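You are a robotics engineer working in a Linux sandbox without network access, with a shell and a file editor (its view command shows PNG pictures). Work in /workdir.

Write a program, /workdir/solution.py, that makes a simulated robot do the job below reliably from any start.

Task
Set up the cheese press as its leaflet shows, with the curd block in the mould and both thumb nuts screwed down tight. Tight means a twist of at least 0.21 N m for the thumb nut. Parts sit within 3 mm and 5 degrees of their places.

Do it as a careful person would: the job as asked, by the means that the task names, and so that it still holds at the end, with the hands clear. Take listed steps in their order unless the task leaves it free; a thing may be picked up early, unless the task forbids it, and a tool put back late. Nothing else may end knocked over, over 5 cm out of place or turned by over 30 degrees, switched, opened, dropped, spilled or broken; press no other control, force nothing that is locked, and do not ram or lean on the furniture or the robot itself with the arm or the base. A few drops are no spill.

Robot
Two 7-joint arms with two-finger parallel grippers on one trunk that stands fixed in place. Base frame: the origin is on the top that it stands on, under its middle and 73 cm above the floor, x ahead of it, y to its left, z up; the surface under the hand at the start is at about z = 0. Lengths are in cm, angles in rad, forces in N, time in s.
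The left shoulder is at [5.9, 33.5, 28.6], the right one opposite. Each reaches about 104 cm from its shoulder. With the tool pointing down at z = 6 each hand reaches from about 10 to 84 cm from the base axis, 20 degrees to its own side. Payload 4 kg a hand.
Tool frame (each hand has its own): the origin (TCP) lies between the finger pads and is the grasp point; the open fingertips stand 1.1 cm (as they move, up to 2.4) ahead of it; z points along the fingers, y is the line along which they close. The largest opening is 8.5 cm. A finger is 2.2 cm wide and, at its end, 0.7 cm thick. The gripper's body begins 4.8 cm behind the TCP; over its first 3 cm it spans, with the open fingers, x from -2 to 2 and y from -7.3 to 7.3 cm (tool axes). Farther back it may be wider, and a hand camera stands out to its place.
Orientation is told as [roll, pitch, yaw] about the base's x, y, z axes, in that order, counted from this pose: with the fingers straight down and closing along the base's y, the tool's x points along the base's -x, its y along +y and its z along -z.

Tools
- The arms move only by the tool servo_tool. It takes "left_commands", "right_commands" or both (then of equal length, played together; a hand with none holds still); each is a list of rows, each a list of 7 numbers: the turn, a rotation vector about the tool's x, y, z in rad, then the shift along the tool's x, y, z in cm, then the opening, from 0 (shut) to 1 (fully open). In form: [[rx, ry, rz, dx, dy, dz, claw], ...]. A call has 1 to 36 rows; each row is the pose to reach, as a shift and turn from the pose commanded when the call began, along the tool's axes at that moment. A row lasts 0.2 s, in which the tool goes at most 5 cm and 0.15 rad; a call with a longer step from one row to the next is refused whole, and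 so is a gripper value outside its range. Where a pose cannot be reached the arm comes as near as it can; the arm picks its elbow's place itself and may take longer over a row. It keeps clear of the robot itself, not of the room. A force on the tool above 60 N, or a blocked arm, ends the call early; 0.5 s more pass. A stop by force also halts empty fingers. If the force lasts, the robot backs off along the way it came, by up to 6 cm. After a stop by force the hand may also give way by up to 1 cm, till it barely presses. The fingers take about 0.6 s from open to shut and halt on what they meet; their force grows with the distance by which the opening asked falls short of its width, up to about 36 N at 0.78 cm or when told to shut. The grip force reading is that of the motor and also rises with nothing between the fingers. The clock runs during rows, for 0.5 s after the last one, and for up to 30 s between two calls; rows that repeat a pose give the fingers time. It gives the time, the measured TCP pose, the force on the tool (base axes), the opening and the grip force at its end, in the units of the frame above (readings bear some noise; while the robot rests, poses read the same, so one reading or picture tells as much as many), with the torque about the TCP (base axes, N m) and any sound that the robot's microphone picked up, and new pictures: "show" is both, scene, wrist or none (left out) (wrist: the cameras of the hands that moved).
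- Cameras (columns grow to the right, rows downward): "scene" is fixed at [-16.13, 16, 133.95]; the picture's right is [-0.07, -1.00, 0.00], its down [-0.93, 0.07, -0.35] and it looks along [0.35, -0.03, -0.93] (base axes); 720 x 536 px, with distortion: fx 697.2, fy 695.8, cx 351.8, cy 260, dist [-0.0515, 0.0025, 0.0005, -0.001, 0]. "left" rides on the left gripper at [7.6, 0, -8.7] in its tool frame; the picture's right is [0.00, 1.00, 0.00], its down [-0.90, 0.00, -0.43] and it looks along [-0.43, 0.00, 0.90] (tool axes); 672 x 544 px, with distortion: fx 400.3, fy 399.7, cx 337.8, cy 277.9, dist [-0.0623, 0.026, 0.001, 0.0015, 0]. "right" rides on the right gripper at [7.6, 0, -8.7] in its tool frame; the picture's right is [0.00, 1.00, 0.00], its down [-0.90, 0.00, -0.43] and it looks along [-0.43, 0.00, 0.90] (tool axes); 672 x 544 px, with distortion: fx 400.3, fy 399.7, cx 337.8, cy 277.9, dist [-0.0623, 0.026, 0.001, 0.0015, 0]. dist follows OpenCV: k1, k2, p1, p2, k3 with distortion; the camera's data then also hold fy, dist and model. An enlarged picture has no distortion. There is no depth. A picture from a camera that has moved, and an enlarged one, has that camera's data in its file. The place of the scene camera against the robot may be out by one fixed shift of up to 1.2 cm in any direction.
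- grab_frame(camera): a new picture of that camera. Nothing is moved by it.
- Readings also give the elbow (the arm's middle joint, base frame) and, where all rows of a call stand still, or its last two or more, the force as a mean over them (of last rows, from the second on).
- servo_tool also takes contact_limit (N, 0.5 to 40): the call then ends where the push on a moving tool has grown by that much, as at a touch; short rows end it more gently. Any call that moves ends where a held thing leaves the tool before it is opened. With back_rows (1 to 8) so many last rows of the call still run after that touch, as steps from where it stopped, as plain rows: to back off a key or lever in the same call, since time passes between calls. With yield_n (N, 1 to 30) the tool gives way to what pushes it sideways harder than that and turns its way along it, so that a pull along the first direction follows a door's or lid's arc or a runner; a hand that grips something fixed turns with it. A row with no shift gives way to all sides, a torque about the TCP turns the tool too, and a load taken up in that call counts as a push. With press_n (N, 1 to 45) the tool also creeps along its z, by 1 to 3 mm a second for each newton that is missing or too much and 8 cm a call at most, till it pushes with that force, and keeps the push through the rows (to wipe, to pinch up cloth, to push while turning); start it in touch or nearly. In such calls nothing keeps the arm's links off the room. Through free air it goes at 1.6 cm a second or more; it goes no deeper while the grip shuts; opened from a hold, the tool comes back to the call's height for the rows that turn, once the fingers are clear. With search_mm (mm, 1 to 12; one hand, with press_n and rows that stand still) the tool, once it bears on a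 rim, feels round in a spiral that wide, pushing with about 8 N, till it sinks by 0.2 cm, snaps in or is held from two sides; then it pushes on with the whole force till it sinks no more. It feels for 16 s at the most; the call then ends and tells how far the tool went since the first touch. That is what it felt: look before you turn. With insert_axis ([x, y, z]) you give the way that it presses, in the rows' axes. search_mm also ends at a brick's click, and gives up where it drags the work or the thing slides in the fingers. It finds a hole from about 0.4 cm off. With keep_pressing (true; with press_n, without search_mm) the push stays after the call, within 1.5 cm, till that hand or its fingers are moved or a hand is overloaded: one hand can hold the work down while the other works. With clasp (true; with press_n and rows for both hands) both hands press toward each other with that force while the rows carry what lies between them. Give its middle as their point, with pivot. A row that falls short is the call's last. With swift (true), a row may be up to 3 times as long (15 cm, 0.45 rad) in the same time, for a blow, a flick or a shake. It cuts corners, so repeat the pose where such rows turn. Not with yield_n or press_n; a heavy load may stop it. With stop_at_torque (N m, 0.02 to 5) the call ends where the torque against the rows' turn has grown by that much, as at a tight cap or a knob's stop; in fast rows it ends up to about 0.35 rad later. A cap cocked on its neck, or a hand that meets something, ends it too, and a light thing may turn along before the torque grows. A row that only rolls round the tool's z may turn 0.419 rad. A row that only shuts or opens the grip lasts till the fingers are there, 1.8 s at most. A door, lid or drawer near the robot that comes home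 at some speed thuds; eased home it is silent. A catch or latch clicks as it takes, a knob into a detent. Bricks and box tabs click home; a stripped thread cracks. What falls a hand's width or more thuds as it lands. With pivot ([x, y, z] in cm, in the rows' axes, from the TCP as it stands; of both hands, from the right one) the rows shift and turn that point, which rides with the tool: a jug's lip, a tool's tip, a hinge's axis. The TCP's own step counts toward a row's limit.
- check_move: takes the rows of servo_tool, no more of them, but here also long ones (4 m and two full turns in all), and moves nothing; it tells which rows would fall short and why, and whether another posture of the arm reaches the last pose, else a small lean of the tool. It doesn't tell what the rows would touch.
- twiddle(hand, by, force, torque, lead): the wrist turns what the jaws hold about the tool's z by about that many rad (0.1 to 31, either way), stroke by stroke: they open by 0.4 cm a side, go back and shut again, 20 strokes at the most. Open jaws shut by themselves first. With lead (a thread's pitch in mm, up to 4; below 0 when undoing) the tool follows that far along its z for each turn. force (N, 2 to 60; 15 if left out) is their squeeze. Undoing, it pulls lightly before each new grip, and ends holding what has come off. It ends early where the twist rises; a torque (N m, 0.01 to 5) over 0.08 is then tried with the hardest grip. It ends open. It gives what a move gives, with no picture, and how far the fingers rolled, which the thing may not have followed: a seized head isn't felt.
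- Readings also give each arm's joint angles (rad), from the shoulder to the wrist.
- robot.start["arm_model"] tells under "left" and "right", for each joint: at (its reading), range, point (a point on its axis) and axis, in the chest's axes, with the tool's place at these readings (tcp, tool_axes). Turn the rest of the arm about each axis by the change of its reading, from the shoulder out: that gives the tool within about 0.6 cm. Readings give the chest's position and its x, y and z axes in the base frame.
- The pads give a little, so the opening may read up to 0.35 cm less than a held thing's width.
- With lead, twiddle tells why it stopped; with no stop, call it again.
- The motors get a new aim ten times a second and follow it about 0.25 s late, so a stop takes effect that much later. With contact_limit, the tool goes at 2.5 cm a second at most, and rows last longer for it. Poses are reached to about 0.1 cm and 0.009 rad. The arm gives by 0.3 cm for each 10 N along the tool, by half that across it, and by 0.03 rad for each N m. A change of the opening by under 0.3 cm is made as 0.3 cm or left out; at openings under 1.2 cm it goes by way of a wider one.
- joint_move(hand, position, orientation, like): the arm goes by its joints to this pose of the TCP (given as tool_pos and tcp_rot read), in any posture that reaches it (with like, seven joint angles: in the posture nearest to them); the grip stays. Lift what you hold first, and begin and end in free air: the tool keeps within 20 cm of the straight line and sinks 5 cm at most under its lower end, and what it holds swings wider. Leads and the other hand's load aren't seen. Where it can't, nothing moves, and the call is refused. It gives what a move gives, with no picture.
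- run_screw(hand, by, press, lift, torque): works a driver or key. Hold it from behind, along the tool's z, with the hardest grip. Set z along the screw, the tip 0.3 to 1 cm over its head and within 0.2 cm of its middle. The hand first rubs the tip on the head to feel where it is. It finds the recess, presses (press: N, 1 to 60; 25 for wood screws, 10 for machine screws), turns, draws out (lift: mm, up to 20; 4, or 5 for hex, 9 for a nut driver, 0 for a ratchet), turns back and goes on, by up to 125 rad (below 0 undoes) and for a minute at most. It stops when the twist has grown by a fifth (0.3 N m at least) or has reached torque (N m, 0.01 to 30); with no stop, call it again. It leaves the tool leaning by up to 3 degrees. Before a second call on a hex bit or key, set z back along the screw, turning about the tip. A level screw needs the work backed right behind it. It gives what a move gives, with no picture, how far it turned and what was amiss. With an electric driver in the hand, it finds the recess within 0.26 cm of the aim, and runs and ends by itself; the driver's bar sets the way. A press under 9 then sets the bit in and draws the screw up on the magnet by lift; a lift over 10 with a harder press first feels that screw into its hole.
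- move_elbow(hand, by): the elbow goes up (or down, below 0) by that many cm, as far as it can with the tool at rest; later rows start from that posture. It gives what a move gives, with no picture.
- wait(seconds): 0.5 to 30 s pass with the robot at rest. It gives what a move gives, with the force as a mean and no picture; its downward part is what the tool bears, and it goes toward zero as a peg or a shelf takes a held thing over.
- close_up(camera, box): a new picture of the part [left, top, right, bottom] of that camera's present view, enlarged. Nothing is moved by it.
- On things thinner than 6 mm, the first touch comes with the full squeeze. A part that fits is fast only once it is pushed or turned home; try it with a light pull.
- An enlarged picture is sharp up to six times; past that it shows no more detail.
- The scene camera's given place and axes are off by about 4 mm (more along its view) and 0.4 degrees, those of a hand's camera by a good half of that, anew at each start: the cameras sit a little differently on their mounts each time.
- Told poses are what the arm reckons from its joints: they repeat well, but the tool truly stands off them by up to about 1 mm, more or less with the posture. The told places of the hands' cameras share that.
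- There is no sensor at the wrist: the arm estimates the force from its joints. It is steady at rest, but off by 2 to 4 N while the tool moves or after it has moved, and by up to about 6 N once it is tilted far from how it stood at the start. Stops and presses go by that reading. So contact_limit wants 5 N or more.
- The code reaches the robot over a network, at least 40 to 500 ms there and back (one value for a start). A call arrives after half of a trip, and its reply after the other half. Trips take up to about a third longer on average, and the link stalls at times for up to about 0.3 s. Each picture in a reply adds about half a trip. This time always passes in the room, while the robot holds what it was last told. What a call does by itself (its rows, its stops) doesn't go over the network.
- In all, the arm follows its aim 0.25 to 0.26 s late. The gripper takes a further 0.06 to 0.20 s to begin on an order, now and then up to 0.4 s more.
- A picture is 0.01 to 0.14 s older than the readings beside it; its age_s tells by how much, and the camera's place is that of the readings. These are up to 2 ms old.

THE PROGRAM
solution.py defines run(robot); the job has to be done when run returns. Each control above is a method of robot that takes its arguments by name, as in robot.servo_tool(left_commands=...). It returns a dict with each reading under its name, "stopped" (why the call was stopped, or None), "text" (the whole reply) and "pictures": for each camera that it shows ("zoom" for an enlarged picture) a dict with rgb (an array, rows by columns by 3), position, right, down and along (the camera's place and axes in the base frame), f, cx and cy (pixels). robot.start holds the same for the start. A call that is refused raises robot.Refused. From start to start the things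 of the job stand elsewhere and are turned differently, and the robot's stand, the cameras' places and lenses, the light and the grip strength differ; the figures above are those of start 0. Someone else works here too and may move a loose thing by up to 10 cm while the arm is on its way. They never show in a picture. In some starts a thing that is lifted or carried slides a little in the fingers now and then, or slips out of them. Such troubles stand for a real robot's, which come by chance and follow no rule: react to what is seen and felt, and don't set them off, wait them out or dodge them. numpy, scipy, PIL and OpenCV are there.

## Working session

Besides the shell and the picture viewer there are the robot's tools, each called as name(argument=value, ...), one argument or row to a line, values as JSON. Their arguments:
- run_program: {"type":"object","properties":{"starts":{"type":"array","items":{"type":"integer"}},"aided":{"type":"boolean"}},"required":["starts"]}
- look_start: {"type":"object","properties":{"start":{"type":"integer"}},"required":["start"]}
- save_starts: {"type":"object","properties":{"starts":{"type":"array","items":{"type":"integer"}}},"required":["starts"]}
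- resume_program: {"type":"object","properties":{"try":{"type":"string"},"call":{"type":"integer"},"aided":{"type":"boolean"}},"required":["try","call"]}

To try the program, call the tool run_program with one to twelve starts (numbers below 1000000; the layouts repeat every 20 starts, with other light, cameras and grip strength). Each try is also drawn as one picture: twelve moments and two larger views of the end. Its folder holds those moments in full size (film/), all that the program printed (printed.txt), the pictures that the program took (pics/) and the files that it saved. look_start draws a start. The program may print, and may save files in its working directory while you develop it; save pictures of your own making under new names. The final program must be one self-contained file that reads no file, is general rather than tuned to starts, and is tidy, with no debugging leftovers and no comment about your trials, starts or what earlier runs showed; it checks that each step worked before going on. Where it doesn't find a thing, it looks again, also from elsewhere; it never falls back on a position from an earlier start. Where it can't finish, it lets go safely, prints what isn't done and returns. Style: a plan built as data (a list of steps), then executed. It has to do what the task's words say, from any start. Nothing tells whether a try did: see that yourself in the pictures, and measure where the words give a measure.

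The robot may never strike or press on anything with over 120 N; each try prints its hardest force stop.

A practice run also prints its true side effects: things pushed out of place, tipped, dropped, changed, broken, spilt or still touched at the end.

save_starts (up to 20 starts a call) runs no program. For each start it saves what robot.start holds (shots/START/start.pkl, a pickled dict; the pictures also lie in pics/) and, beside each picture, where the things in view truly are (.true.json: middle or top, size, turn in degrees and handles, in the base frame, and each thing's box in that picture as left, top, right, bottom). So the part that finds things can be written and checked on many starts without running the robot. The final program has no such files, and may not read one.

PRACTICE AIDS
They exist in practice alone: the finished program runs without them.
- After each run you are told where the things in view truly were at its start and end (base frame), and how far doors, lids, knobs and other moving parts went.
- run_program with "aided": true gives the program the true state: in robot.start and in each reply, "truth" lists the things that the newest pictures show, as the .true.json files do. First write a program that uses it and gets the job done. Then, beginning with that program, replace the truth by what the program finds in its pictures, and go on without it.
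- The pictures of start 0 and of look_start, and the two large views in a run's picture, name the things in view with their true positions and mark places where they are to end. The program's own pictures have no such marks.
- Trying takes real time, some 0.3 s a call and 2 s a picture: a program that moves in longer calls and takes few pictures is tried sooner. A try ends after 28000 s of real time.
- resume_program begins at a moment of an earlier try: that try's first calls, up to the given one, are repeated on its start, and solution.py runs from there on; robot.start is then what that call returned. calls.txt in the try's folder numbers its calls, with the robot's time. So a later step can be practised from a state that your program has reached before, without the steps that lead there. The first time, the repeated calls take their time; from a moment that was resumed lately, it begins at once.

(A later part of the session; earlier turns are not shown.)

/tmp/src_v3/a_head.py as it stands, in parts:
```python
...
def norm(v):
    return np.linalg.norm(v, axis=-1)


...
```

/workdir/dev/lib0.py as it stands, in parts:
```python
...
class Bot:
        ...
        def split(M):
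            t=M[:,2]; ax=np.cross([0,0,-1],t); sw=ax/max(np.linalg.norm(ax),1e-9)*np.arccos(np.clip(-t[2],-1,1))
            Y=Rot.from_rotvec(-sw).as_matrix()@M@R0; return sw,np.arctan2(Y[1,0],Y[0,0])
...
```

View /workdir/dev/retry055.png

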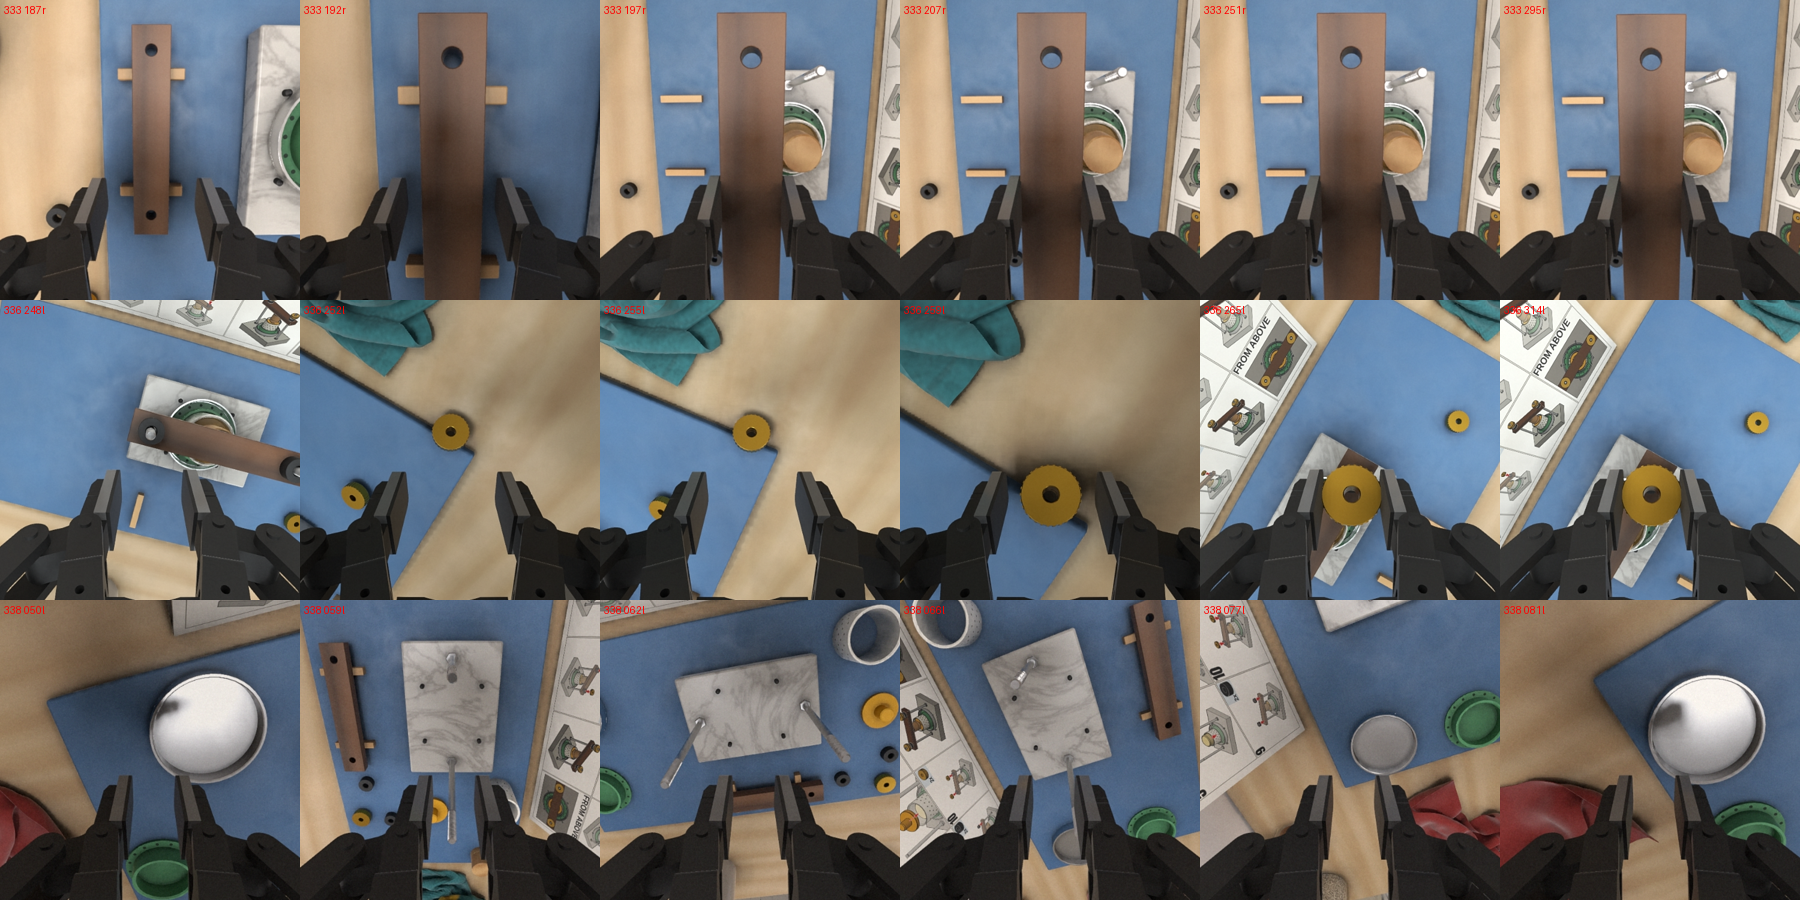

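```bash
cd /workdir && python - <<'E'
import json,numpy as np
np.set_printoptions(precision=3,suppress=True)
for n,fs in {333:'187r 192r 197r 207r 216r 224r 233r 243r 251r 282r 285r 290r 295r',336:'252l 255l 259l 265l 273l'}.items():
    for x in fs.split():
        j=json.load(open(f"runs/055_start{n}/pics/{x[:3]}_{'left' if x[3]=='l' else 'right'}.json"))
        R=np.array([j['right'],j['down'],j['along']]).T
        M=np.array([[0,1,0],[-.9,0,-.43],[-.43,0,.9]]).T; M/=np.linalg.norm(M,axis=0)
        T=R@M.T; p=np.array(j['position'])-T@[7.6,0,-8.7]
        print(n,x,p,'z',T[:,2],'y',T[:,1])
E
sed -n 168,200p runs/055_start333/calls.txt | tr '\n' ';'
```

```text
333 187r [25.428 21.613 13.709] z [-0.002  0.257 -0.966] y [ 1.     0.004 -0.001]
333 192r [25.343 23.808  5.04 ] z [-0.006  0.253 -0.967] y [ 1.     0.003 -0.005]
333 197r [35.5   23.668 26.491] z [ 0.     0.251 -0.968] y [1.    0.002 0.001]
333 207r [35.43  23.763 26.382] z [ 0.     0.251 -0.968] y [1.    0.001 0.001]
333 216r [35.373 23.822 26.443] z [-0.001  0.245 -0.97 ] y [ 1.     0.002 -0.001]
333 224r [35.4   23.781 26.484] z [-0.001  0.247 -0.969] y [ 1.     0.    -0.001]
333 233r [35.411 23.76  26.419] z [-0.006  0.249 -0.968] y [ 1.     0.003 -0.005]
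333 243r [35.391 23.735 26.452] z [ 0.001  0.249 -0.968] y [1.    0.    0.001]
333 251r [35.358 23.784 26.472] z [ 0.004  0.249 -0.969] y [1.    0.001 0.004]
333 282r [24.697 25.949 27.071] z [ 0.001  0.003 -1.   ] y [0.939 0.343 0.002]
333 285r [25.427 21.56  13.625] z [-0.001  0.243 -0.97 ] y [ 1.    -0.    -0.001]
333 290r [25.412 23.77   4.989] z [-0.     0.244 -0.97 ] y [ 1.    -0.001 -0.001]
333 295r [35.447 23.895 26.402] z [-0.006  0.251 -0.968] y [ 1.     0.002 -0.006]
336 252l [ 20.705 -11.718  11.84 ] z [ 0.286  0.116 -0.951] y [-0.857 -0.413 -0.308]
336 255l [ 21.371 -11.364  11.825] z [ 0.233  0.086 -0.969] y [-0.917 -0.311 -0.248]
336 259l [ 23.239 -10.443   3.189] z [ 0.316 -0.033 -0.948] y [-0.864 -0.422 -0.274]
336 265l [40.418 17.181 26.418] z [ 0.218 -0.374 -0.902] y [-0.865 -0.501 -0.002]
336 273l [40.341 17.121 26.338] z [ 0.216 -0.375 -0.902] y [-0.866 -0.5    0.001]
168 462.0 s servo_tool;169 469.9 s servo_tool;170 474.9 s servo_tool;171 476.7 s servo_tool;172 481.1 s servo_tool;173 483.5 s servo_tool;174 484.7 s servo_tool;175 484.9 s grab_frame;176 487.5 s servo_tool;177 488.7 s servo_tool;178 493.6 s servo_tool;179 501.8 s servo_tool;180 506.1 s servo_tool;181 508.6 s servo_tool;182 509.8 s servo_tool;183 510.0 s grab_frame;184 512.8 s servo_tool;185 513.9 s servo_tool;186 517.7 s servo_tool;187 519.7 s servo_tool;188 522.5 s servo_tool;189 524.8 s servo_tool;190 526.0 s servo_tool;191 526.3 s grab_frame;192 529.0 s servo_tool;193 530.2 s servo_tool;194 534.0 s servo_tool;195 536.1 s servo_tool;196 538.8 s servo_tool;197 541.2 s servo_tool;198 542.4 s servo_tool;199 542.7 s grab_frame;200 545.4 s servo_tool;
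```

```bash
cd /workdir && cmp solution.py runs/055_start339/solution.py && cmp solution.py runs/054_start316/solution.py && echo "solution.py is the file that ran" && grep -L "both thumb nuts are tight" runs/05[45]_start*/printed.txt | wc -l && grep -h -v "both thumb nuts are tight" runs/05[45]_start*/printed.txt | cut -c1-130
```

```text
solution.py is the file that ran
0
thumb nut onto a rod: the thumb nut does not go in
collar onto a rod: the collar is not between the fingers
whey dish between the pins of the base: the whey dish is not between the fingers
thumb nut onto a rod: the left hand was stopped: stopped in row 8 (left hand): the held thing left the tool; the commanded pose is
thumb nut onto a rod: the thumb nut is not between the fingers
lid onto the curd: the lid is not between the fingers
cross bar over the rods: the cross bar does not go in
pressing block over the lid's knob: the right hand was stopped: stopped in row 13 (right hand): the held thing left the tool; the 
thumb nut onto a rod: the thumb nut does not go in
whey dish between the pins of the base: the fingers met something on their way to the whey dish
```

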